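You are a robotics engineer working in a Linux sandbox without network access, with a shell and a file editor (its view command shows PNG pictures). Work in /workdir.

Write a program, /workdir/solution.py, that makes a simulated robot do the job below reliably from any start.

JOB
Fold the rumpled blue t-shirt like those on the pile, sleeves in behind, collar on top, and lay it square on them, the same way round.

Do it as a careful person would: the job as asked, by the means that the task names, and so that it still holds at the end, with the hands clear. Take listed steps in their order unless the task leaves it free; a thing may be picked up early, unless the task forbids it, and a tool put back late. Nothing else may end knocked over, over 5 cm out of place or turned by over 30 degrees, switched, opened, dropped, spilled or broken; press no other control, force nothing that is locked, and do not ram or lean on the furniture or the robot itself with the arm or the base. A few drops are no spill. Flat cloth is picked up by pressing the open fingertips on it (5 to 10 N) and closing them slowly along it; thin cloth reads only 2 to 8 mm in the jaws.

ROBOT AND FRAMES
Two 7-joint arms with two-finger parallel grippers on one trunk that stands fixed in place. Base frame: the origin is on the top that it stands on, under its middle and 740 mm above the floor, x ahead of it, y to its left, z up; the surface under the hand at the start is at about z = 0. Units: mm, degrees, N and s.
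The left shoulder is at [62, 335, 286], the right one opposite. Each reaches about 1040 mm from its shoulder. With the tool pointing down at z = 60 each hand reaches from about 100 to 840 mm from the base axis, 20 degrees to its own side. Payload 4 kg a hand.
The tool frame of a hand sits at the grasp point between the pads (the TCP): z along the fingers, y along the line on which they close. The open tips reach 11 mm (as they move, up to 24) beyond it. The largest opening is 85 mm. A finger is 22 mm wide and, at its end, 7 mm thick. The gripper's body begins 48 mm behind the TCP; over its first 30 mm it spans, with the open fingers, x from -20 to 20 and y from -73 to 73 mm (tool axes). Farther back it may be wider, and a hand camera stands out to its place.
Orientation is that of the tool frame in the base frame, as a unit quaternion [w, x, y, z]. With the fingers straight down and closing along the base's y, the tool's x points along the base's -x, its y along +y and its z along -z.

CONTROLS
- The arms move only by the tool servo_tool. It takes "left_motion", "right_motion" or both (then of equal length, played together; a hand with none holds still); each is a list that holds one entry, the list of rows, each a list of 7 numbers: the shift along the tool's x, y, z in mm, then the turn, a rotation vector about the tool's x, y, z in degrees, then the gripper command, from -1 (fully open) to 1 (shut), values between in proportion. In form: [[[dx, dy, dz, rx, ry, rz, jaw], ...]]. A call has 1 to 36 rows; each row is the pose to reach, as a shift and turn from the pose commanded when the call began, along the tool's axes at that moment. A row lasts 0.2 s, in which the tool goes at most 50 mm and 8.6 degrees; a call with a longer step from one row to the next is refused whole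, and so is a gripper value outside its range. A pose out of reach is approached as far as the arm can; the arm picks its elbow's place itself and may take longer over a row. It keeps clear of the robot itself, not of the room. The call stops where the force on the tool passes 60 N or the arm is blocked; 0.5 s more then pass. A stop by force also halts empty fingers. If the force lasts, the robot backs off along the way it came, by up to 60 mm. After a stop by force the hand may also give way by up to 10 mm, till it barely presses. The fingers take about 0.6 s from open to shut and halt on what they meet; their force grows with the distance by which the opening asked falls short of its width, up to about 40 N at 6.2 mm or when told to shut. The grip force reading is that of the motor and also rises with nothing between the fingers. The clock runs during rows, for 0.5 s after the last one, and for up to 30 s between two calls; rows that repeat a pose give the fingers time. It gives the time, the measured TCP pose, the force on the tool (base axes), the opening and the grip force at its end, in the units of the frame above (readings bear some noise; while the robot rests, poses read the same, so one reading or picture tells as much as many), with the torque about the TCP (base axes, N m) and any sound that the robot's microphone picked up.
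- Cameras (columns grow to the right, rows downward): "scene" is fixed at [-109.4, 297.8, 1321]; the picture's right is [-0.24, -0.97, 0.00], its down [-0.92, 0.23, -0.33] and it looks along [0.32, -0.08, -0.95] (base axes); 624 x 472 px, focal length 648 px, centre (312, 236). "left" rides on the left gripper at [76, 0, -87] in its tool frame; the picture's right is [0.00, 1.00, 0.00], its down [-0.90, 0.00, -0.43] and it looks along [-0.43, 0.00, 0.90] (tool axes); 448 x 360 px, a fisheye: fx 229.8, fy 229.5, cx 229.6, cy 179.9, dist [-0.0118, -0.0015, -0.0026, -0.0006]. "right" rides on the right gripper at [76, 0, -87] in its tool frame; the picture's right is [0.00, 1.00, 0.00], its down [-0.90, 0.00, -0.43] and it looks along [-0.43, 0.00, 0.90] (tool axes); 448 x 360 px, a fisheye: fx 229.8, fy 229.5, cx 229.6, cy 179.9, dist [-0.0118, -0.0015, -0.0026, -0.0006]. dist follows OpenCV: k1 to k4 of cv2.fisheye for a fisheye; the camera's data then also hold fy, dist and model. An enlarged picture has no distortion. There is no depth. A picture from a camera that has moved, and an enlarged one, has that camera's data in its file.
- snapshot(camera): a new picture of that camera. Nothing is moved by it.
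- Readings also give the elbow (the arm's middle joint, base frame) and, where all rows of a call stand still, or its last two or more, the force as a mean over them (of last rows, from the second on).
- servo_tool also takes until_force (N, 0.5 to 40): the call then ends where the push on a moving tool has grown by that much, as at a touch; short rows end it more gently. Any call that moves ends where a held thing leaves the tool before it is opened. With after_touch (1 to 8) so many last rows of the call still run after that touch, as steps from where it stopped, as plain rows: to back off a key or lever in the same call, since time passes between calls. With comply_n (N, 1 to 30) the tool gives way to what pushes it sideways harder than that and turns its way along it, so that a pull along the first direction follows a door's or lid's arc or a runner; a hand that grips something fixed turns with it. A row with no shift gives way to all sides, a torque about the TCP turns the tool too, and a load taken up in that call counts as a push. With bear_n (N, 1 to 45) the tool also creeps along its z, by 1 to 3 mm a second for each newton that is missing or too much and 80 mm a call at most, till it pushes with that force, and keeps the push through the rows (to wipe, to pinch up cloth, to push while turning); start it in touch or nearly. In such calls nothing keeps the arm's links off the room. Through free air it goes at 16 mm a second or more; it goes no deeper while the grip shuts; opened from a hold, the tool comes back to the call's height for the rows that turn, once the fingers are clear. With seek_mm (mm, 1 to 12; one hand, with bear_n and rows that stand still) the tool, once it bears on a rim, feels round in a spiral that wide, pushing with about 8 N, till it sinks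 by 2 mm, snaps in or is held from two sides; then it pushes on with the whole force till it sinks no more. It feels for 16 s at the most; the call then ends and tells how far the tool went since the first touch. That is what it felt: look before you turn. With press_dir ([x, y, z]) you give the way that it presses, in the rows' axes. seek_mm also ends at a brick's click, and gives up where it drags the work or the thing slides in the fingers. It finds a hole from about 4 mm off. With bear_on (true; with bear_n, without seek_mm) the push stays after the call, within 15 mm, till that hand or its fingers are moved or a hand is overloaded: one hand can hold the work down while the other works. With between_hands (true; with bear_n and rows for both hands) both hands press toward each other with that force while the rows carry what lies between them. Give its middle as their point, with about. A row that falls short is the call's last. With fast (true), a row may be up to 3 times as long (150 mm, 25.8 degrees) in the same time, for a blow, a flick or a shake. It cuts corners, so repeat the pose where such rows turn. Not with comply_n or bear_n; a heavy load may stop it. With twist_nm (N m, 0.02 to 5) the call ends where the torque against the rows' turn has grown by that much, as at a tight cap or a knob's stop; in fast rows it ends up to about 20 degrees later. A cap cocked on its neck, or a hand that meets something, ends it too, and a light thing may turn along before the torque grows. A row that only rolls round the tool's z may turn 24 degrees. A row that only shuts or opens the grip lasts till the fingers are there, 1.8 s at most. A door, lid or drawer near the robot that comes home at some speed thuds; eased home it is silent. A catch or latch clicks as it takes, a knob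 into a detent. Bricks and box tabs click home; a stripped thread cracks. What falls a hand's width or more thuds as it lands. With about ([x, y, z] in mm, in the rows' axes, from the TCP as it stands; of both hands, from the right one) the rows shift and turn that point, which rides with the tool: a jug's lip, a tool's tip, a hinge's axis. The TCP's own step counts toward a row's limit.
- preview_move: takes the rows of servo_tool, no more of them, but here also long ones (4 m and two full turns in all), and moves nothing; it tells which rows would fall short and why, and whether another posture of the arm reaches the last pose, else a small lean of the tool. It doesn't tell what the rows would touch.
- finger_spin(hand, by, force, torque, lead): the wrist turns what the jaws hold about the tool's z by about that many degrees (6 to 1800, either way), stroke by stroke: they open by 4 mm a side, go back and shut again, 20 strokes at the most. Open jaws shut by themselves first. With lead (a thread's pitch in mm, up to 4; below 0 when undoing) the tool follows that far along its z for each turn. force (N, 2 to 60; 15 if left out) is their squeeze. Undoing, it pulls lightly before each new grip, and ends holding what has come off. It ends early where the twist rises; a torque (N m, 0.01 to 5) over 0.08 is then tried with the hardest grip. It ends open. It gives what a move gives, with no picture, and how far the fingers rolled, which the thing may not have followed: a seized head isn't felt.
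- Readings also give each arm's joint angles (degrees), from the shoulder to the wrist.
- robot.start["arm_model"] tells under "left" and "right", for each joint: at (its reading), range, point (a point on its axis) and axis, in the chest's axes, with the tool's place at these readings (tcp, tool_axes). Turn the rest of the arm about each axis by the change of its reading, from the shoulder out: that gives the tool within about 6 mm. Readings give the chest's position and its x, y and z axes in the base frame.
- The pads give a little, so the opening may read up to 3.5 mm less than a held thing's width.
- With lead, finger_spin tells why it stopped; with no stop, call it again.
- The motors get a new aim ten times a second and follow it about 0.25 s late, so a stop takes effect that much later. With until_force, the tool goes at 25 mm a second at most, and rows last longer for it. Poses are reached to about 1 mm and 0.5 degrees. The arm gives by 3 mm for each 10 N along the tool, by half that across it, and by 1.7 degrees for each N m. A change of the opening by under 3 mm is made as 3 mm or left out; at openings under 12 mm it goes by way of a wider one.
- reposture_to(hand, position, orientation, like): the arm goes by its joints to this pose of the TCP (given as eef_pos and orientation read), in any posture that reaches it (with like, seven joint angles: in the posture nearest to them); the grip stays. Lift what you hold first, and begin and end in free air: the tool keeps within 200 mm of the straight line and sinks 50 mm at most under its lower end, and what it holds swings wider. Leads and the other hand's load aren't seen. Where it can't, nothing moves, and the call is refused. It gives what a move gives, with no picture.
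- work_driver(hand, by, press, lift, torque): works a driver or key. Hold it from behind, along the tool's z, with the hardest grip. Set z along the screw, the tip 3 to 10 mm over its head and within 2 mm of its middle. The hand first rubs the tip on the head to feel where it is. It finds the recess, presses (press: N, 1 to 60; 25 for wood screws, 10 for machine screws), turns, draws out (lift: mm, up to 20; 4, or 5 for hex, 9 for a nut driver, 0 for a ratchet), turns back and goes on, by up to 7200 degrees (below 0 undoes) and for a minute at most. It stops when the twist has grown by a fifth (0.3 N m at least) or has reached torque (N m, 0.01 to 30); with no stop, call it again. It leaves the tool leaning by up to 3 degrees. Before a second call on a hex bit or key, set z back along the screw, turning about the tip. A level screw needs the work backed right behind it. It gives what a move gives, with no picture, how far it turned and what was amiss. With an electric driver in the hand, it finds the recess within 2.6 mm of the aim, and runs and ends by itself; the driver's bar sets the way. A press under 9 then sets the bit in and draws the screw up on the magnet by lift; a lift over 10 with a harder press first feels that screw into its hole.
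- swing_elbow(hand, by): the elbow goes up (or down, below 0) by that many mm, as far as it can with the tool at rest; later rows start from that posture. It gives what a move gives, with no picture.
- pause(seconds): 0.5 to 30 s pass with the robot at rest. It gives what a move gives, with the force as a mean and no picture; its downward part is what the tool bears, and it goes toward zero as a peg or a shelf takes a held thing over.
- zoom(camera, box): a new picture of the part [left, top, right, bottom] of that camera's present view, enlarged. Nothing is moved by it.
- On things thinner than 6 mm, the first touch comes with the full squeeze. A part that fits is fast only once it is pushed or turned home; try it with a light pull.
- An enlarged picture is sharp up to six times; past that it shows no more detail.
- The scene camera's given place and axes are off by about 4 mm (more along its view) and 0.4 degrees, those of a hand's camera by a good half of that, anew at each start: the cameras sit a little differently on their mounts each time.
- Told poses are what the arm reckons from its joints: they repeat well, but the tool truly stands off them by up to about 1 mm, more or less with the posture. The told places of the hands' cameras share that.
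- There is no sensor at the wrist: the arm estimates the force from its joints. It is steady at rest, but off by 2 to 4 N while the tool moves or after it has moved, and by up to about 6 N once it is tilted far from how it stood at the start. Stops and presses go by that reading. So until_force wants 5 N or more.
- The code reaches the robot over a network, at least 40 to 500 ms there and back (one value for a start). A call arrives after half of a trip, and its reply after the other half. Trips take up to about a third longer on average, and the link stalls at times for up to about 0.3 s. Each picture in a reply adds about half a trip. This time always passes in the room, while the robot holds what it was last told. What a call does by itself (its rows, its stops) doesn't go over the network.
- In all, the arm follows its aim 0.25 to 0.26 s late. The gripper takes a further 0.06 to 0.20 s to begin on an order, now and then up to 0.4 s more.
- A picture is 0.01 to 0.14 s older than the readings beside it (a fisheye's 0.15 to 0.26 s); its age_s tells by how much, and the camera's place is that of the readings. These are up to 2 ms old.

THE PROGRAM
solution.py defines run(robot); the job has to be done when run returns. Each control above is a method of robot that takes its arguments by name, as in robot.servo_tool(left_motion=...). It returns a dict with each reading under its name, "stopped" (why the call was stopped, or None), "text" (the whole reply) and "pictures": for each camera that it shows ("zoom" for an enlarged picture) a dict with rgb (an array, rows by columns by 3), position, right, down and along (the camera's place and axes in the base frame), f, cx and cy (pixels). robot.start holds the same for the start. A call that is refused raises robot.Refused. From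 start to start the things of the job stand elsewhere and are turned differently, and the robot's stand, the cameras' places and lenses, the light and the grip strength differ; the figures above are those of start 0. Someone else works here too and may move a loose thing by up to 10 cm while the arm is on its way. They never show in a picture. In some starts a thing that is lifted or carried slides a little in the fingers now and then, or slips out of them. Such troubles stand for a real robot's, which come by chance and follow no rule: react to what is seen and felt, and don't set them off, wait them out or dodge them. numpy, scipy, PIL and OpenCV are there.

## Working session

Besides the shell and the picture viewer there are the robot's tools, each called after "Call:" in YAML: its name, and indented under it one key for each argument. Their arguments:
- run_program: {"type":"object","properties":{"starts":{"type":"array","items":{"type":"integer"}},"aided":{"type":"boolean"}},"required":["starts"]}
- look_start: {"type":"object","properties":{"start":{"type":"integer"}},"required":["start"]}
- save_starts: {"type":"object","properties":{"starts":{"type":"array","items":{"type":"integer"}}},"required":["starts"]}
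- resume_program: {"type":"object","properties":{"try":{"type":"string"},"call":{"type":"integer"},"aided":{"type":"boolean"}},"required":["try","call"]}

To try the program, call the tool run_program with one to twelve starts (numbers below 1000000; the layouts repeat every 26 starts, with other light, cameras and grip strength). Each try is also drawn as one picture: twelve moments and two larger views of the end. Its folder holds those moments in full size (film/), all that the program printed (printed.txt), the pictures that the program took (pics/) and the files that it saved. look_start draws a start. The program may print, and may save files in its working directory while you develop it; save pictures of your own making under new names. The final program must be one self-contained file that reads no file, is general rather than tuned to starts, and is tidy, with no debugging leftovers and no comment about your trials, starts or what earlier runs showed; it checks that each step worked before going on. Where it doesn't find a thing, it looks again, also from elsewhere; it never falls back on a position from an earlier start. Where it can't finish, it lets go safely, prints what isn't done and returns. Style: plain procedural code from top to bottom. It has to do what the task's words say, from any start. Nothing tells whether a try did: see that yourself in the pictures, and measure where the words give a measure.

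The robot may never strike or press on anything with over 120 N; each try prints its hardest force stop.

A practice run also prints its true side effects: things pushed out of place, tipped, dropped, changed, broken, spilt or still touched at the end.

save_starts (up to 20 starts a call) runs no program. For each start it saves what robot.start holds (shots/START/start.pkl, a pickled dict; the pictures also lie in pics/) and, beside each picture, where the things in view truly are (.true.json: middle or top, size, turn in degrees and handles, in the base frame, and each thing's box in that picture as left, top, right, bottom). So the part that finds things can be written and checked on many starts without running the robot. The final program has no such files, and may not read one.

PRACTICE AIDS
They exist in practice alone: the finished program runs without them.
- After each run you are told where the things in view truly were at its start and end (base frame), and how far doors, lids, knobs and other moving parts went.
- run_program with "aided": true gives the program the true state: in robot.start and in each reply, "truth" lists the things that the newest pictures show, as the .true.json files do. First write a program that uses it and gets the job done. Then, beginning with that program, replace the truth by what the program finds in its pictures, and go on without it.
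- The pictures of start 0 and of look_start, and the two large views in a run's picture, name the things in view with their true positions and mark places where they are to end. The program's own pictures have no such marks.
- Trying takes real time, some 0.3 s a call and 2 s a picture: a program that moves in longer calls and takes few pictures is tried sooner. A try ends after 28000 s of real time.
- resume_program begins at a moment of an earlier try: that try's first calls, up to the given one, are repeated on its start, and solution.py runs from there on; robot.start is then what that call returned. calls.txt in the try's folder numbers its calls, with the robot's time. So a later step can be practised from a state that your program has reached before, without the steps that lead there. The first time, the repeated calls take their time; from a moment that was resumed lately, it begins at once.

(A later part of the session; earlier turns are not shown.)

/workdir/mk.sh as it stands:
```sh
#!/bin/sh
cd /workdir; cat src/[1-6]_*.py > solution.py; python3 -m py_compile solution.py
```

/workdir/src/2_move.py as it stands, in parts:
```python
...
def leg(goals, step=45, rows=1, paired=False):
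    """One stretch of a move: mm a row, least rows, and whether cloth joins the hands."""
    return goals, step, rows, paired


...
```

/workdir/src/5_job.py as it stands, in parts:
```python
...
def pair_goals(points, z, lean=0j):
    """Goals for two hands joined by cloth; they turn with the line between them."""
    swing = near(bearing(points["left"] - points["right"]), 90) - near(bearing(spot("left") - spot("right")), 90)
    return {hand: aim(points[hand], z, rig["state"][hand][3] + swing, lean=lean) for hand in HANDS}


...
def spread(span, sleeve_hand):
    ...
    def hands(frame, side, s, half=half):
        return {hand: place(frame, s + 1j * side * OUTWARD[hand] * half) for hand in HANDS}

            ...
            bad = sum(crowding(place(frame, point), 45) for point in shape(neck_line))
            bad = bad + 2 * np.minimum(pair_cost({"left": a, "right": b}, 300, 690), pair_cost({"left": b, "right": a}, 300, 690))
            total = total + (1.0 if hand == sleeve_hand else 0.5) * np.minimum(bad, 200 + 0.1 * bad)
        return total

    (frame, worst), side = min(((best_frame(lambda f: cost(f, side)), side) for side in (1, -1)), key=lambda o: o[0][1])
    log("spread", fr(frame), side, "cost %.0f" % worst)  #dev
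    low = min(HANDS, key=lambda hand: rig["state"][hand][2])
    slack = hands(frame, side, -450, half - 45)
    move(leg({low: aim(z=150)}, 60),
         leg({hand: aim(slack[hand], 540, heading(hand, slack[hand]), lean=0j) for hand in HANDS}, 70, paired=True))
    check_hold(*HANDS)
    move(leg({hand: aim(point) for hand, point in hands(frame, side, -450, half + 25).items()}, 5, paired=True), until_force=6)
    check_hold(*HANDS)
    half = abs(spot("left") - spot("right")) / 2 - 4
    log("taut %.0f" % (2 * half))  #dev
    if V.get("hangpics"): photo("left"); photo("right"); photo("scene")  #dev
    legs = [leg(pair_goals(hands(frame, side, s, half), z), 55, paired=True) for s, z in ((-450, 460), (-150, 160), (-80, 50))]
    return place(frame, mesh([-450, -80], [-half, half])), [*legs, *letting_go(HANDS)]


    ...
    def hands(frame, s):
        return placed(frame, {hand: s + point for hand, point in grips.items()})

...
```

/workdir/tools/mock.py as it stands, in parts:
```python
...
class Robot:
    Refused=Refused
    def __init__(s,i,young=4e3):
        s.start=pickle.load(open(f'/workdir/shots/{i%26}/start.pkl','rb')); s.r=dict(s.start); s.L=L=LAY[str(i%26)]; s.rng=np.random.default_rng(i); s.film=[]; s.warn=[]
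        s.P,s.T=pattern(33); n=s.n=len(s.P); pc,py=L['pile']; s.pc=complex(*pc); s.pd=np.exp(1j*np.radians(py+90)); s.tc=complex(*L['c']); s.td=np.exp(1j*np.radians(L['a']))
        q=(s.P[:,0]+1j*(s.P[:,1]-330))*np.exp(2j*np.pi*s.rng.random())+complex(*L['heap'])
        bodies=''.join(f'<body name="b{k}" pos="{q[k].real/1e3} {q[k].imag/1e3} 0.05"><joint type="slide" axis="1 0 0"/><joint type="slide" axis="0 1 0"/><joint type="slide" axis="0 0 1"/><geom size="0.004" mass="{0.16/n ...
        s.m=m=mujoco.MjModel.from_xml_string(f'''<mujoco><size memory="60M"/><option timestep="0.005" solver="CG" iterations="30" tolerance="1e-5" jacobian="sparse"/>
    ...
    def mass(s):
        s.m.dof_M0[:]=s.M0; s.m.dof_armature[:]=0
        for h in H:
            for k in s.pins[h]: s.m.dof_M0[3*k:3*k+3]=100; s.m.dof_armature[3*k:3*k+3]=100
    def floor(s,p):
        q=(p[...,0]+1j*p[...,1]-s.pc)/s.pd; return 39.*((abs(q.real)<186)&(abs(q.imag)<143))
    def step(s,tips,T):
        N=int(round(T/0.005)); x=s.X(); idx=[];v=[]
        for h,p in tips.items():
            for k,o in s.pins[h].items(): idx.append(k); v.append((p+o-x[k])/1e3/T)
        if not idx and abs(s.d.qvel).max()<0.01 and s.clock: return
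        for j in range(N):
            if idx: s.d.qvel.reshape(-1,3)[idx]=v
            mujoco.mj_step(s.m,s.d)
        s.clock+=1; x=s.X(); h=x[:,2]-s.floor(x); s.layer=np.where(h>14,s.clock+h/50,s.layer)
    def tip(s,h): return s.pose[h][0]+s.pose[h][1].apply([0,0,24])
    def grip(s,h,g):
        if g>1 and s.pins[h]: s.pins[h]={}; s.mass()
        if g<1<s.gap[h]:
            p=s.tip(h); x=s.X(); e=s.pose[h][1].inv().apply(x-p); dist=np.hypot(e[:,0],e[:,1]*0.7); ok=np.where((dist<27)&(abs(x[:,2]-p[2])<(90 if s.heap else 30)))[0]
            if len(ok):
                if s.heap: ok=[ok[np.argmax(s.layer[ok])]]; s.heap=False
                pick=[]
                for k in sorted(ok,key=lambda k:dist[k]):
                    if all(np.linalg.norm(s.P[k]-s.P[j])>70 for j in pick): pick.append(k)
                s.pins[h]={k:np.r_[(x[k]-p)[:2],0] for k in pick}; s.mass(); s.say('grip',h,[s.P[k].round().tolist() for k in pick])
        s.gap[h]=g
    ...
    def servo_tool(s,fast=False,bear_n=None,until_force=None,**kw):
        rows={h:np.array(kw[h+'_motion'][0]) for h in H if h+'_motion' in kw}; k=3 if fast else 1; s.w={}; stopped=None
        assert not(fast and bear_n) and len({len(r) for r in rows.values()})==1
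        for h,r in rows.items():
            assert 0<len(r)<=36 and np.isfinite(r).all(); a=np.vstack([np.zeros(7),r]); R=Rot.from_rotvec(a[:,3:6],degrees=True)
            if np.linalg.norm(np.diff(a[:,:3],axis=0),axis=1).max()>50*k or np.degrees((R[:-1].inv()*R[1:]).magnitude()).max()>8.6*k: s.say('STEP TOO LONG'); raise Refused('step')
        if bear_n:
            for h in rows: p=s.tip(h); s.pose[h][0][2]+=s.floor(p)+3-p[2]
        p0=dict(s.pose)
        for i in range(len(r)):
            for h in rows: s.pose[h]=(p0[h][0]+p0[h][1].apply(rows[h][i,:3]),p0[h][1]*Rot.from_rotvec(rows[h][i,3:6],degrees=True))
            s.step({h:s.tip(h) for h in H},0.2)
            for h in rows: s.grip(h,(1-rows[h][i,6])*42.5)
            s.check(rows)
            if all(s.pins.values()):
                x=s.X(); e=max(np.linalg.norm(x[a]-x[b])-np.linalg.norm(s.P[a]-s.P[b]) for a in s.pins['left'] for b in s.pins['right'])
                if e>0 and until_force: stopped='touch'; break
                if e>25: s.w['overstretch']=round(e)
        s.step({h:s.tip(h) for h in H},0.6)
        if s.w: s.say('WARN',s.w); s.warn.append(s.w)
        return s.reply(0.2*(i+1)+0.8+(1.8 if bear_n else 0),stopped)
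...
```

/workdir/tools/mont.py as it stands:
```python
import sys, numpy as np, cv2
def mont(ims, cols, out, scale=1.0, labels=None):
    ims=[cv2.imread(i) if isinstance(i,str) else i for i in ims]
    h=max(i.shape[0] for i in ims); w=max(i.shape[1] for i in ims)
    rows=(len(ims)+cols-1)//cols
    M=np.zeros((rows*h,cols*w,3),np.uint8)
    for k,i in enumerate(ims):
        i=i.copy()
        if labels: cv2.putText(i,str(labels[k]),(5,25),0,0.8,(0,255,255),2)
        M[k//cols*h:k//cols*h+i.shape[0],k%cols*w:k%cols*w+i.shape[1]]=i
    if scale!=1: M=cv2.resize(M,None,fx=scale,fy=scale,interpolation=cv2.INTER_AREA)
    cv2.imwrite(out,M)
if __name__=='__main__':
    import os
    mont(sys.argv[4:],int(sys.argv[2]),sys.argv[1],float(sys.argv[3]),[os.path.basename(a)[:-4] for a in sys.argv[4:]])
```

View /workdir/view/a.png

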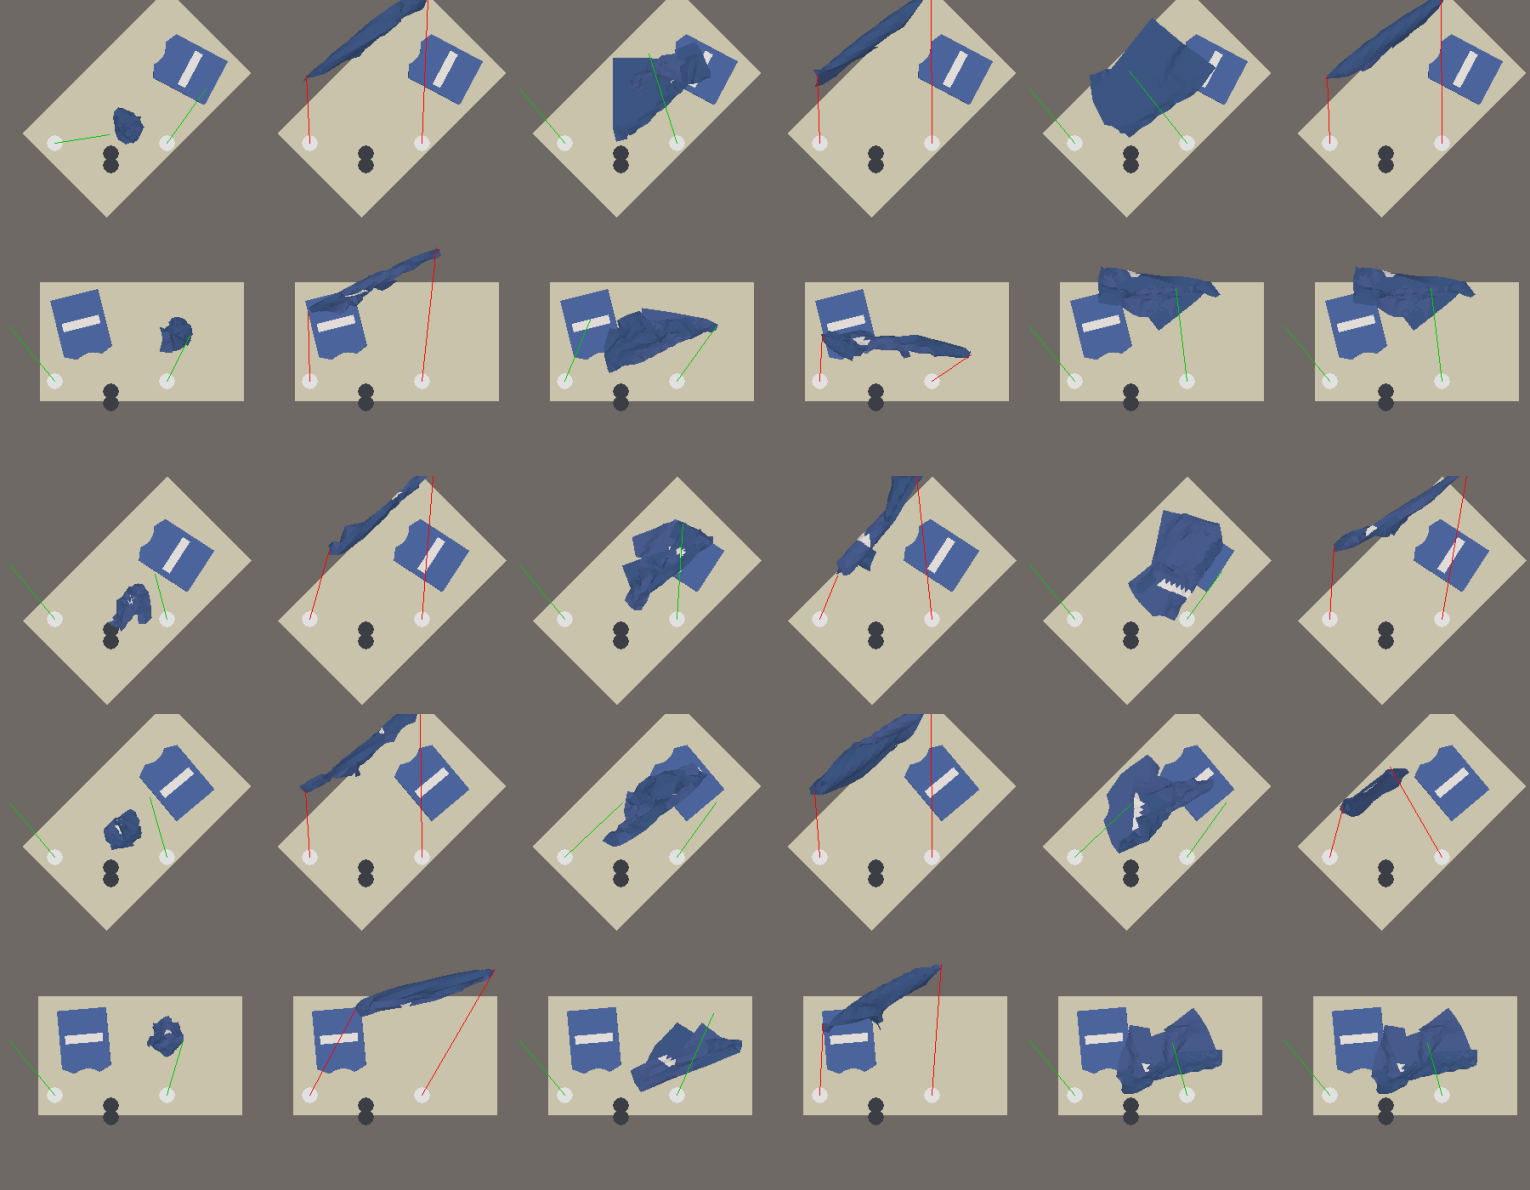

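```bash
cd /workdir; python3 - <<'E'
p='tools/mock.py'; s=open(p).read()
s=s.replace('young=4e3','young=1.2e4')
s=s.replace('''        if g>1 and s.pins[h]: s.pins[h]={}; s.mass()
''','''        if g>1 and s.pins[h]:
            s.pins[h]={}; s.mass()
            if getattr(s,'taut',None) is not None and not any(s.pins.values()) and os.environ.get('IDEAL'):
                a,b=[complex(*s.tip(k)[:2]) for k in H]; mid=(a+b)/2; u=(a-b)/abs(a-b); n=1j*u*np.sign(((s.taut-mid)/(1j*u)).real)
                sg=1 if s.rng.random()<.7 else -1; Q=(s.P[:,0]*(1 if s.rng.random()<.5 else -1)+1j*s.P[:,1]-(-349+189j))/(.784+.621j); z=mid+sg*u*(379-Q.real)+n*(abs(Q.imag)-80)
                x=np.c_[z.real,z.imag,z.real*0]; x[:,2]=s.floor(x)+5; s.d.qpos[:]=((x-s.x0)/1e3).ravel(); s.d.qvel[:]=0; s.layer=s.clock+(Q.imag>0)*1.; s.frozen=True
            if not any(s.pins.values()): s.taut=None
''')
s=s.replace("        if not idx and abs","        if idx: s.frozen=False\n        if getattr(s,'frozen',0): return\n        if not idx and abs")
s=s.replace("        if s.w: s.say","        if until_force: s.taut=complex(*(s.tip('left')+s.tip('right'))[:2])/2\n        if s.w: s.say")
open(p,'w').write(s)
p='src/5_job.py'; s=open(p).read()
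s=s.replace('slack = hands(frame, side, -450, half - 45)','slack = hands(frame, side, -330, half - 45)').replace('hands(frame, side, -450, half + 25).items()','hands(frame, side, -330, half + 25).items()')
s=s.replace('''    legs = [leg(pair_goals(hands(frame, side, s, half), z), 55, paired=True) for s, z in ((-450, 460), (-150, 160), (-80, 50))]
''','''    legs = [leg(pair_goals(hands(frame, side, s, half), z), 55, paired=True) for s, z in ((-450, 490), (-440, 450), (-150, 160), (-80, 50))]
''')
open(p,'w').write(s)
E
./mk.sh; export OMP_NUM_THREADS=1 OPENBLAS_NUM_THREADS=1 IDEAL=1; timeout 550 python3 tools/mock.py 1 2 6 12 4 22 8 17; python3 -c "
import sys; sys.path.insert(0,'tools')
from mont import *
mont([cv2.imread(f'/tmp/mock/{i}/film.png')[:280,:2400] for i in (1,2,6,12,4)],1,'view/a.png',0.7)"
```

```text
1 t=145.5 real=21 along 145 348 across 235 437 spread 2 L1 2 L2 0 trouble 0 {'off table': -28, 'mast left': 40}
2 t=149.6 real=21 along 142 236 across 212 683 spread 2 L1 1 L2 0 trouble 0 {'overstretch': 27}
6 t=150.4 real=17 along 263 255 across 175 415 spread 2 L1 2 L2 0 trouble 0 {'overstretch': 27, 'off table': -41}
12 t=153.5 real=18 along 3 186 across 380 403 spread 2 L1 2 L2 0 trouble 0 {'mast right': 83, 'overstretch': 50, 'off table': -36}
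4 t=141.5 real=17 along 59 179 across 274 741 spread 3 L1 0 L2 0 trouble 0 {'overstretch': 59}
22 t=137.1 real=16 along 45 312 across -7 438 spread 2 L1 1 L2 0 trouble 0 {'overstretch': 25, 'mast right': 59, 'off table': -59}
8 t=153.2 real=19 along 243 249 across 348 385 spread 2 L1 2 L2 0 trouble 0 {'overstretch': 65, 'off table': -44, 'mast left': 83}
17 t=157.2 real=20 along 35 189 across 170 630 spread 3 L1 0 L2 0 trouble 0 {'off table': -26}
```

View /workdir/view/a.png

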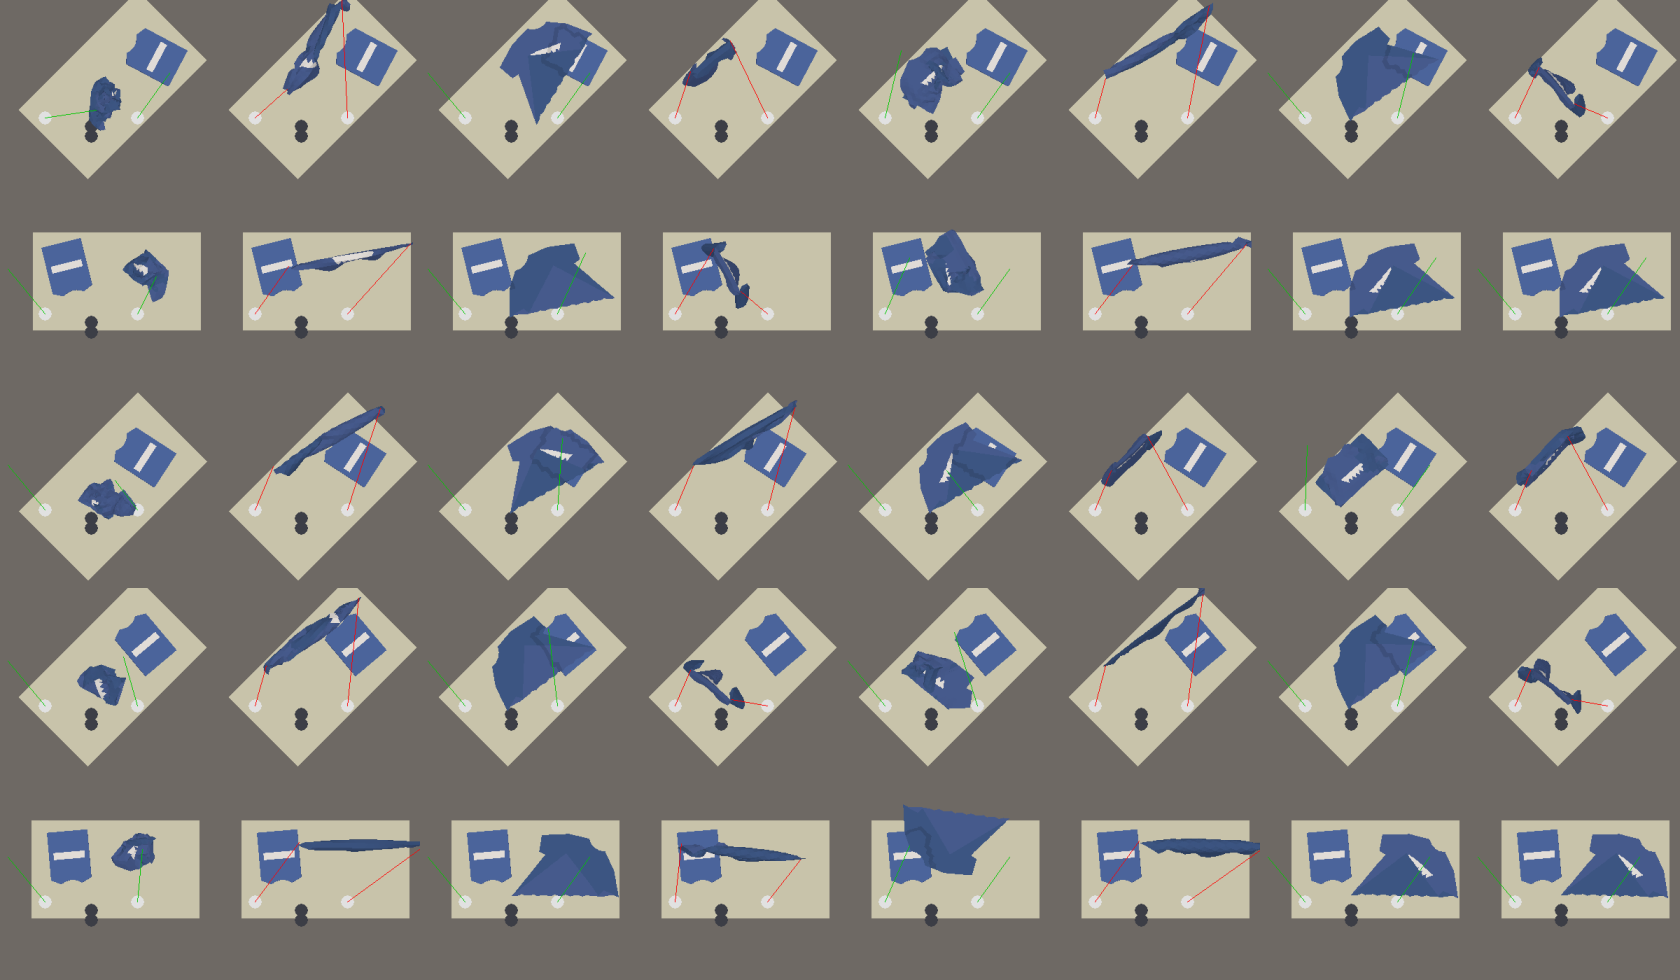

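```bash
cd /workdir; ls; wc -l src/*.py; cat src/1_head.py src/2_move.py
```

```text
__pycache__
exp
mk.sh
pics
runs
shots
solution.py
src
start0
tools
view
   85 src/1_head.py
  208 src/2_move.py
  164 src/3_see.py
   90 src/4_plan.py
  344 src/5_job.py
    4 src/6_dev.py
  895 total
"""Fold a rumpled t-shirt like those on the pile and lay it square on them.

The shirt is shaken out by taking its lowest point from hand to hand, and laid
down so that its shoulders show. Hung from the shoulders, it is laid down
doubled to the length of the pile. Hung from one side fold, it is laid on the
pile so that both sides and sleeves end behind. A look after each step decides
the next one.

Places on the table are complex numbers x + iy, in mm. A frame is a pair
(origin, unit direction). A shirt's frame has its origin between the two neck
points, and its direction points out of the collar.
"""
import cv2
import numpy as np
from scipy import ndimage
from scipy.spatial.transform import Rotation
import time, traceback  #dev

HANDS = ("left", "right")
OTHER = {"left": "right", "right": "left"}
OUTWARD = {"left": 1, "right": -1}

# Robot: links, fingertips past the TCP, the camera post between the arms.
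SHOULDER_Z, UPPER_ARM, FOREARM, HAND, TIPS = 286, 421, 314, 334, 24
POST = -25 + 0j
LOOK_Z = 400
OPEN, NARROW, SHUT = 85, 50, 0

# Garment: its pattern, and its size when folded.
SHIRT_LENGTH, SHIRT_HALF, SLEEVE_HALF = 660, 245, 349
NECK_HALF, NECK_DIP, SHOULDER_SLOPE = 73, 25, 0.473
FOLD_LENGTH, FOLD_HALF, PILE_Z = 372, 143, 39

# The plan view into which pictures are drawn.
CELL, CORNER, CELLS = 2.5, -650 - 950j, 640
PLAN = CORNER + CELL * (np.arange(CELLS)[:, None] + 1j * np.arange(CELLS))

rig = {}
world = {}
V = {}  #dev


def log(*a):  #dev
    with open("log.txt", "a") as f: print(*a, file=f)  #dev


def ri(a):  #dev
    a = np.asarray(a)  #dev
    if np.iscomplexobj(a): a = np.stack([a.real, a.imag], -1)  #dev
    return str(np.round(a).astype(int).tolist()).replace(" ", "")  #dev


def fr(f):  #dev
    return f"{ri(f[0])}@{bearing(f[1]):.1f}"  #dev


def turn(degrees):
    return np.exp(1j * np.radians(degrees))


def bearing(vector):
    return np.degrees(np.angle(vector))


def near(angle, middle, period=360):
    """The equivalent of an angle that lies nearest to middle."""
    return middle + (angle - middle + period / 2) % period - period / 2


def over(value, limit=0):
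    return np.maximum(value - limit, 0)


def place(frame, points):
    return frame[0] + frame[1] * points


def local(frame, points):
    return (points - frame[0]) / frame[1]


def mesh(along, across):
    return (np.asarray(along)[:, None] + 1j * np.asarray(across)).ravel()


# ------------------------------------------------------------------ moving
# A hand's state is [x, y, z of the shut fingertips, yaw, gap, lean x, lean y].

def aim(point=None, z=np.nan, yaw=np.nan, gap=np.nan, lean=None):
    """A goal for a hand; what is left out stays as it is."""
    point, lean = (complex(np.nan, np.nan) if v is None else v for v in (point, lean))
    return np.array([point.real, point.imag, z, yaw, gap, lean.real, lean.imag])


def leg(goals, step=45, rows=1, paired=False):
    """One stretch of a move: mm a row, least rows, and whether cloth joins the hands."""
    return goals, step, rows, paired


def both(**goal):
    return {hand: aim(**goal) for hand in HANDS}


def spot(hand):
    return complex(*rig["state"][hand][:2])


def heading(hand, point):
    """Bearing from the arm's base, with the seam of the angle toward the post."""
    return near(bearing(point - rig["base"][hand]), 80 * OUTWARD[hand])


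def least_tilt(radius, z):
    """The smallest outward tilt of the tool with which the arm gets there in comfort."""
    tilt = np.radians(np.arange(-35, 95, 0.5))
    out = radius[:, None] - HAND * np.sin(tilt)
    up = z[:, None] + HAND * np.cos(tilt) - SHOULDER_Z
    span = np.hypot(out, up)
    elbow = np.arccos(np.clip((span ** 2 - UPPER_ARM ** 2 - FOREARM ** 2) / (2 * UPPER_ARM * FOREARM), -1, 1))
    shoulder = np.arctan2(out, up) - np.arctan2(FOREARM * np.sin(elbow), UPPER_ARM + FOREARM * np.cos(elbow))
    wrist = np.degrees(np.pi - tilt - shoulder - elbow)
    cost = over(span, 715) + over(270, span) + 5 * over(wrist, 104) + 1e-3 * abs(tilt)
    return np.degrees(tilt[np.argmin(cost, axis=1)])


def poses(hand, states):
    """TCP positions and orientations for rows of states."""
    out = states[:, 0] + 1j * states[:, 1] - rig["base"][hand]
    lean = least_tilt(abs(out), states[:, 2]) * out / abs(out) + states[:, 5] + 1j * states[:, 6]
    level = np.zeros(len(states))
    rotation = (Rotation.from_rotvec(np.c_[lean.imag, -lean.real, level], degrees=True)
                * Rotation.from_rotvec(np.c_[level, level, states[:, 3]], degrees=True)
                * Rotation.from_rotvec([np.pi, 0, 0]))
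    return states[:, :3] - rotation.apply([0, 0, TIPS]), rotation


def measured(hand):
    w, x, y, z = rig["reading"][hand + "_orientation"]
    return np.array(rig["reading"][hand + "_eef_pos"], float), Rotation.from_quat([x, y, z, w])


def resync(hand):
    """Take the hand's state from its reading."""
    position, rotation = rig["sent"][hand] = measured(hand)
    state = rig["state"][hand]
    state[:3] = position + rotation.apply([0, 0, TIPS])
    x, y, z = rotation.apply([0, 0, 1])
    lean = np.degrees(np.arccos(np.clip(-z, -1, 1))) * turn(bearing(complex(x, y)))
    upright = Rotation.from_rotvec([-lean.imag, lean.real, 0], degrees=True) * rotation
    state[3] = near(bearing(complex(*upright.apply([1, 0, 0])[:2])), state[3])
    out = spot(hand) - rig["base"][hand]
    lean -= least_tilt(np.array([abs(out)]), state[2:3])[0] * out / abs(out)
    state[5:] = lean.real, lean.imag


def keep(reply):
    rig["reading"] = {**rig["reading"], **reply}
    r = rig["reading"]; rig["n"] = rig.get("n", 0) + 1  #dev
    log(" ", rig["n"], "t", r["t"], "real %.0f" % (time.time() - rig["t0"]), r.get("stopped") or "", *[f"{h[0]}{ri(r[h + '_eef_pos'])} f{ri(r[h + '_contact_force'])} o{r[h + '_opening']} J{ri(r[h + '_joint angles'])}" for h in HANDS])  #dev
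    return reply


def between(start, end, shares, paired):
    """States on the way: round each arm's base, or round the middle of a pair."""
    states = {hand: start[hand] + shares[:, None] * (end[hand] - start[hand]) for hand in start}
    for hand in start:
        a, b = complex(*start[hand][:2]), complex(*end[hand][:2])
        if paired:
            centre_a, centre_b = (complex(*(s["left"] + s["right"])[:2]) / 2 for s in (start, end))
            middle = bearing(OUTWARD[hand] * 1j)
        else:
            centre_a = centre_b = rig["base"][hand]
            middle = 80 * OUTWARD[hand]
        a, b = a - centre_a, b - centre_b
        swing = near(bearing(b), middle) - near(bearing(a), middle)
        point = centre_a + shares * (centre_b - centre_a) + a * (1 + shares * (abs(b / a) - 1)) * turn(shares * swing)
        states[hand][:, 0], states[hand][:, 1] = point.real, point.imag
    return states


def send(paths, options):
    """Play up to 36 states a hand. Tells why the call stopped, if it did."""
    motions, ends = {}, {}
    for hand, states in paths.items():
        positions, rotations = poses(hand, states)
        position, rotation = rig["sent"][hand]
        rows = np.c_[rotation.inv().apply(positions - position),
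                     (rotation.inv() * rotations).as_rotvec(degrees=True),
                     np.clip(1 - 2 * states[:, 4] / OPEN, -1, 1)]
        motions[hand + "_motion"] = [rows.tolist()]
        ends[hand] = positions[-1], rotations[-1]
    try:
        stopped = keep(rig["robot"].servo_tool(**motions, **options))["stopped"]
    except rig["robot"].Refused as refusal:
        log("REFUSED", refusal)  #dev
        keep(rig["robot"].pause(seconds=0.5))
        stopped = str(refusal)
    for hand, (position, rotation) in ends.items():
        rig["state"][hand], rig["sent"][hand] = paths[hand][-1].copy(), (position, rotation)
        true_position, true_rotation = measured(hand)
        miss = np.linalg.norm(true_position - position)
        if stopped or "bear_n" in options or miss > 4 or (true_rotation.inv() * rotation).magnitude() > 0.025:
            if "bear_n" not in options: log("   OFF", hand, ri(true_position - position), round(np.degrees((true_rotation.inv() * rotation).magnitude()), 1), [l[:200] for l in rig["reading"]["text"].split("\n") if "row" in l])  #dev
            resync(hand)
        if miss > 60 and not stopped and "bear_n" not in options:
            stopped = "the %s arm fell short" % hand
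    return stopped


def move(*legs, **options):
    """Play legs one after another. A stop raises RuntimeError, unless a touch was asked for."""
    now = {hand: rig["state"][hand] for hand in HANDS if any(hand in one[0] for one in legs)}
    fast = max(one[1] for one in legs) > 48
    paths = {hand: [] for hand in now}
    shares = np.linspace(0, 1, 61)
    for goals, step, rows, paired in legs:
        end = {hand: np.where(np.isnan(goals.get(hand, aim())), now[hand], goals.get(hand, aim())) for hand in now}
        need = np.full(60, (rows - 1e-6) / 60)
        for hand, states in between(now, end, shares, paired).items():
            positions, rotations = poses(hand, states)
            shift = np.maximum(np.linalg.norm(np.diff(states[:, :3], axis=0), axis=1) / step,
                               np.linalg.norm(np.diff(positions, axis=0), axis=1) / (130 if fast else 47))
            twist = np.degrees((rotations[:-1].inv() * rotations[1:]).magnitude()) / (14 if fast else 7)
            need = np.maximum(need, np.maximum(shift, twist))
        total = np.r_[0, np.cumsum(need)]
        count = int(np.ceil(total[-1]))
        at_rows = np.interp(np.arange(1, count + 1) / count * total[-1], total, shares)
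        for hand, states in between(now, end, at_rows, paired).items():
            paths[hand].extend(states)
        now = end
    if fast:
        options["fast"] = True
    for first in range(0, max(map(len, paths.values())), 36):
        stopped = send({hand: np.array(path[first:first + 36]) for hand, path in paths.items()}, options)
        if stopped and "until_force" in options:
            return
        if stopped:
            raise RuntimeError(stopped)


def rest(hand):
    """The goal at which an empty hand is out of the way."""
    out = near(30 * OUTWARD[hand], 0)
    return aim(rig["base"][hand] + 340 * turn(out), LOOK_Z, out, OPEN, 0j)


def straighten(hand):
    """Bring the arm by its joints to rest, in a posture that leaves the wrist room to turn."""
    state = rest(hand)
    positions, rotations = poses(hand, state[None])
    x, y, z, w = rotations[0].as_quat().tolist()
    keep(rig["robot"].reposture_to(hand=hand, position=positions[0].tolist(), orientation=[w, x, y, z],
                                   like=[-OUTWARD[hand] * float(state[3]), 5, 0, 85, 0, 90, 0]))
    rig["state"][hand] = state
    resync(hand)


def holds(hand):
    return rig["state"][hand][4] == SHUT and rig["reading"][hand + "_opening"] > 0.5


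def check_hold(*hands):
    for hand in hands:
        if not holds(hand):
            raise RuntimeError("the %s hand has lost the shirt" % hand)


def pinch(points, closing, floor=0, spin=0, gap=NARROW, shifts=None):
    """Press open fingertips on the cloth at points, and shut them along closing.

    spin is the turn relative to its arm that each hand has ahead of it.
    """
    above = {}
    for hand, point in points.items():
        ahead = spin[hand] if isinstance(spin, dict) else spin
        above[hand] = aim(point, 240, near(bearing(closing) + 90, heading(hand, point) - ahead / 2, 180), gap, 0j)
    move(leg(above, 100), leg({hand: aim(z=floor + 55) for hand in points}, 70),
         leg({hand: aim(z=floor + 16) for hand in points}, 30), leg({hand: aim(z=floor + 3) for hand in points}, 10))
    shifts = shifts or {}
    try:
        move(leg({hand: aim() for hand in points}, rows=2),
             leg({hand: aim(spot(hand) + 0.6 * shifts.get(hand, 0), gap=20) for hand in points}, rows=3),
             leg({hand: aim(spot(hand) + shifts.get(hand, 0), gap=SHUT) for hand in points}), bear_n=7)
    except RuntimeError:
        move(leg({hand: aim(gap=SHUT) for hand in points}))
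    check_hold(*points)


def letting_go(hands, gap=40):
    """Legs that open the hands and lift them off the cloth."""
    return leg({hand: aim(gap=gap) for hand in hands}, rows=2), leg({hand: aim(z=190) for hand in hands}, 45)
```

```bash
cd /workdir; cat src/3_see.py src/4_plan.py
```

```text
# ------------------------------------------------------------------ seeing

def pixels(picture, points, z):
    """Where points at height z show in a hand camera's picture, and whether they do."""
    offset = np.stack([points.real, points.imag, np.full(points.shape, z)], -1) - picture["position"]
    flat = offset @ picture["right"] + 1j * (offset @ picture["down"])
    angle = np.arctan2(abs(flat), offset @ picture["along"])
    flat *= angle * np.polyval([*picture["dist"][::-1], 1], angle ** 2) / (abs(flat) + 1e-9)
    column, row = picture["cx"] + picture["f"] * flat.real, picture["cy"] + picture["fy"] * flat.imag
    height, width = picture["rgb"].shape[:2]
    above_fingers = row < picture["cy"] + 0.3 * picture["fy"]
    seen = (angle < 1.03) & (column > 1) & (column < width - 2) & (row > 1) & above_fingers
    return column.astype(np.float32), row.astype(np.float32), seen


def sample(image, points):
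    index = (points - CORNER) / CELL
    return image[np.clip(np.rint(index.real), 0, CELLS - 1).astype(int), np.clip(np.rint(index.imag), 0, CELLS - 1).astype(int)]


def opened(mask, cells):
    disc = cv2.getStructuringElement(cv2.MORPH_ELLIPSE, (cells, cells))
    return cv2.morphologyEx(mask.astype(np.uint8), cv2.MORPH_OPEN, disc) > 0


def depth_in(mask):
    """Distance from a mask's outline, in mm, positive inside."""
    inside, outside = (cv2.distanceTransform(m.astype(np.uint8), cv2.DIST_L2, 5) for m in (mask, ~mask))
    return CELL * np.where(mask, inside - 0.5, 0.5 - outside)


def plan_view(picture, z=5):
    """A picture seen from above at height z, in colours relative to the table's."""
    column, row, seen = pixels(picture, PLAN, z)
    rgb = cv2.remap(cv2.GaussianBlur(picture["rgb"], (0, 0), 0.6), column, row, cv2.INTER_LINEAR)
    on_table = world["on_table"] if "on_table" in world else abs(PLAN - 200) < 450
    colours = rgb[seen & on_table]
    if len(colours) < 500:
        colours = rgb[seen]
    split = cv2.threshold(colours[:, 0].copy(), 0, 255, cv2.THRESH_OTSU)[0]
    colour = rgb.astype(np.float32) / np.median(colours[colours[:, 0] > split], axis=0).astype(np.float32)
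    red, green, blue = colour.transpose(2, 0, 1)
    cloth = opened(seen & (blue - 1.25 * red > 0.08), 3)
    filled = ndimage.binary_fill_holes(cloth)
    return {"seen": seen, "cloth": filled, "print": filled & (red > 0.65), "z": z, "eye": picture["position"],
            "table": seen & (green > 0.7) & (abs(blue - red) < 0.11 * green) & (abs(green - red) < 0.07 * green)}


def photo(hand):
    picture = rig["robot"].snapshot(camera=hand)["pictures"][hand]
    rig["n"] += 1; log(" ", rig["n"], "snap", hand)  #dev
    return picture


def inside(box, points):
    """Depth of points in a rectangle, given as (centre frame, half length, half width)."""
    points = local(box[0], points)
    return np.minimum(box[1] - abs(points.real), box[2] - abs(points.imag))


def pile_box():
    return (place(world["pile"], -FOLD_LENGTH / 2), world["pile"][1]), FOLD_LENGTH / 2, FOLD_HALF


def find_table(views):
    """The rectangle round the robot's foot that holds the most table and the least else."""
    votes = sum(np.where(view["table"], 1.0, -1.0) * (view["seen"] & ~view["cloth"]) for view in views)
    votes = np.clip(votes, -1, 1) - 0.02
    steps = np.arange(-1100, 1101, 10.0)
    middle, best = len(steps) // 2, (-np.inf,)
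    for way in turn(np.arange(0, 90, 1.5)):
        grid = sample(np.pad(votes[1:-1, 1:-1], 1, constant_values=-0.02), way * (steps[:, None] + 1j * steps))
        spans = [slice(middle - 15, middle + 15)] * 2
        for axis in (0, 1) * 3:
            sums = np.cumsum(grid[:, spans[1]].sum(1) if axis == 0 else grid[spans[0]].sum(0))
            spans[axis] = slice(np.argmin(sums[:middle - 10]) + 1, middle + 10 + np.argmax(sums[middle + 10:]) + 1)
        best = max(best, (grid[spans[0], spans[1]].sum(), bearing(way), *[(steps[s][0], steps[s][-1]) for s in spans]))
    way, (x0, x1), (y0, y1) = turn(best[1]), best[2], best[3]
    return (way * complex(x0 + x1, y0 + y1) / 2, way), (x1 - x0) / 2 + 5, (y1 - y0) / 2 + 5


def top_edge(across):
    """The shirt's outline along the neck and shoulders."""
    dip = NECK_DIP * (1 - (across / NECK_HALF) ** 2)
    return 1j * across - np.where(abs(across) < NECK_HALF, dip, SHOULDER_SLOPE * (abs(across) - NECK_HALF))


def match(outline, cloth, known, slack):
    """The frame in which an outline with a neck fits that of the cloth, and its mean miss.

    The outline runs counter-clockwise; its cloth lies to the left.
    """
    depth = depth_in(cloth)
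    inward = 1j * np.gradient(outline) / abs(np.gradient(outline))
    points = np.r_[outline + 5 * inward, outline - 5 * inward] + NECK_DIP
    wanted = np.repeat([5, -5], len(outline))

    def best(origins, ways):
        at = origins[:, None, None] + ways[:, None] * points
        miss = np.where(sample(known, at), np.minimum(abs(sample(depth, at) - wanted), slack), 0.55 * slack).mean(-1)
        i, j = np.unravel_index(np.argmin(miss), miss.shape)
        return origins[i], ways[j], miss[i, j]

    edge = PLAN[(depth > 0) & (depth < CELL) & known][::2]
    if len(edge) < 50:
        return None, slack
    origin, way, miss = best(edge, turn(np.arange(0, 360, 5.0)))
    for size in (2.5, 1.0):
        steps = size * np.arange(-3, 4)
        origin, way, miss = best(origin + mesh(steps, steps), way * turn(0.5 * steps))
    return (origin - NECK_DIP * way, way), miss


def find_pile(view):
    """The pile's frame, or None."""
    back, side = np.linspace(-60, 20 - FOLD_LENGTH, 9), np.linspace(-130, 130, 21)
    outline = np.r_[top_edge(side), back + 1j * (FOLD_HALF + 3), -FOLD_LENGTH - 3 + 1j * side[::-2], back[::-1] - 1j * (FOLD_HALF + 3)]
    frame, miss = match(outline, view["cloth"] & (inside(world["table"], PLAN) > -60), view["seen"], 14)
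    log("pile", frame and fr(frame), "miss %.1f" % miss)  #dev
    if miss > 7.5 or sample(view["print"], place(frame, mesh(np.arange(-260, -150, 5), side))).mean() < 0.08:
        return None
    return frame


def find_shirt(view):
    """Adds to a view the loose shirt's mask, and where the view can tell about it."""
    eye = complex(*view["eye"][:2])
    at_top = eye + (PLAN - eye) * (view["eye"][2] - PILE_Z) / (view["eye"][2] - view["z"])
    hidden = np.maximum(inside(pile_box(), PLAN), inside(pile_box(), at_top)) > -16
    view["known"] = view["seen"] & ~hidden & (inside(world["table"], PLAN) > -15)
    labels, count = ndimage.label(opened(view["cloth"] & view["known"], 5))
    sizes = np.bincount(labels.ravel(), minlength=2)[1:]
    if sizes.max() * CELL ** 2 < 2500:
        view["shirt"] = np.zeros_like(hidden)
    else:
        view["shirt"] = ndimage.binary_dilation(labels == 1 + np.argmax(sizes), iterations=4) & view["cloth"] & view["known"]
    return view


def find_yoke(view):
    """The shirt's frame if its neck and shoulders lie open, else None."""
    frame, miss = match(top_edge(np.linspace(-170, 170, 35)), view["shirt"], view["known"], 10)
    if frame is None:
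        return None
    chest = place(frame, mesh(np.arange(-200, -70, 20), np.arange(-120, 121, 20)))
    filled = (sample(view["shirt"], chest) | ~sample(view["known"], chest)).mean()
    log("yoke", fr(frame), "miss %.1f filled %.2f" % (miss, filled))  #dev
    return frame if miss < 3.6 and filled > 0.95 else None


def face_up(view, frame):
    return sample(view["print"], place(frame, mesh(np.arange(-280, -120, 4), np.arange(-130, 131, 4)))).sum() > 25


def lengths(view, frame):
    """How far the cloth reaches down from the neck, at both side folds and in the middle."""
    down = np.arange(150, 520)
    ends = []
    for across in (-FOLD_HALF + 10, 0, FOLD_HALF - 10):
        cloth = sample(view["shirt"], place(frame, -down[:, None] + 1j * (across + np.arange(-15, 16, 5)))).mean(1) > 0.5
        ends.append(down[-1] if cloth.all() else down[np.argmin(cloth)])
    return np.array(ends)


# ------------------------------------------------------------------ choosing places
# Costs are in mm by which something is too near, too far or off the table.

def room(points):
    """Distance from the pile, the post's foot and the arms' bases."""
    posts = [abs(points - post) - 50 for post in (0, -80, *rig["base"].values())]
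    return np.minimum.reduce([-inside(pile_box(), points), *posts])


def crowding(points, margin):
    return over(margin, room(points)) + over(margin, inside(world["table"], points))


def off_line(point, start, end):
    share = np.clip(((point - start) / (end - start + 1e-6)).real, 0, 1)
    return abs(start + share * (end - start) - point)


def strain(hand, points, nearest=275, farthest=710):
    """Cost of reaching points; the default range is that of an upright tool on the table."""
    base = rig["base"][hand]
    radius = abs(points - base)
    round_back = OUTWARD[hand] * heading(hand, points) - 110
    return (over(nearest, radius) + over(radius, farthest) + 5 * over(-round_back if rig.get("behind") else round_back)
            + over(120, off_line(POST, base, points)) + over(190, off_line(rig["base"][OTHER[hand]], base, points)))


def clash(points):
    """Cost of two hands that stand in the way of each other's arms."""
    left, right, bases = points["left"], points["right"], rig["base"]
    gap = np.minimum(off_line(left, bases["right"], right), off_line(right, bases["left"], left))

    def side(point, start, end):
        return np.sign(((point - start) / (end - start + 1e-6)).imag)

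    crossed = ((side(left, bases["right"], right) != side(bases["left"], bases["right"], right))
               & (side(right, bases["left"], left) != side(bases["right"], bases["left"], left)))
    return over(190, np.where(crossed, -gap, gap))


def pair_cost(points, nearest=275, farthest=710):
    return sum(strain(hand, points[hand], nearest, farthest) for hand in HANDS) + clash(points)


def placed(frame, points):
    return {hand: place(frame, point) for hand, point in points.items()}


def best_frame(cost):
    """The frame on the table with the least cost, and that cost."""
    origins = PLAN[::16, ::16][inside(world["table"], PLAN[::16, ::16]) > -40]
    ways = turn(np.arange(0, 360, 10.0))
    for size in (10, 4, 0):
        frames = np.repeat(origins, len(ways)), np.tile(ways, len(origins))
        costs = cost(frames)
        origin, way = (part[np.argmin(costs)] for part in frames)
        steps = size * np.arange(-4, 5)
        origins, ways = origin + mesh(steps, steps), way * turn(steps / 4)
    return (origin, way), costs.min()


def look(points, z=5, hands=HANDS):
    """Take a picture of points with the empty hand that sees them best."""
    options = []
    for hand in hands:
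        headings = OUTWARD[hand] * np.arange(-80, 221, 10.0)
        radius, out, swivel = (a.ravel() for a in np.meshgrid(np.arange(260, 521, 40.0), headings, np.arange(-90, 91, 30.0)))
        stand = rig["base"][hand] + radius * turn(out)
        eye = stand + 76 * turn(out + swivel)
        seen = (points - eye[:, None]) / turn(out + swivel)[:, None]
        height = LOOK_Z + 110 - z
        cost = (over(seen.real, 0.3 * height) + over(-0.8 * height, seen.real) + over(abs(seen.imag), height)).max(1)
        cost += 0.2 * abs(eye - points.mean()) + 0.05 * abs(stand - spot(hand)) + 0.1 * abs(swivel)
        cost += 5 * (over(120, off_line(POST, rig["base"][hand], stand)) + over(150, abs(eye - POST))) + over(abs(out), 100)
        if holds(OTHER[hand]):
            for busy in rig["busy"]:
                cost += 5 * (clash({hand: stand, OTHER[hand]: busy}) + over(250, np.minimum(abs(stand - busy), abs(eye - busy) + 30)))
        i = np.argmin(cost)
        options.append((cost[i], hand, aim(stand[i], LOOK_Z, out[i] + swivel[i], OPEN, 0j)))
    _, hand, goal = min(options, key=lambda option: option[0])
    return hand, goal


def view_of(points, z=5, first=()):
    """A plan view of points, with the other hand out of the way; first are legs to play before."""
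    hand, goal = look(points, z)
    move(*first, leg({hand: goal, OTHER[hand]: rest(OTHER[hand])}, 100), leg({}, rows=1))
    return plan_view(photo(hand), z)
```

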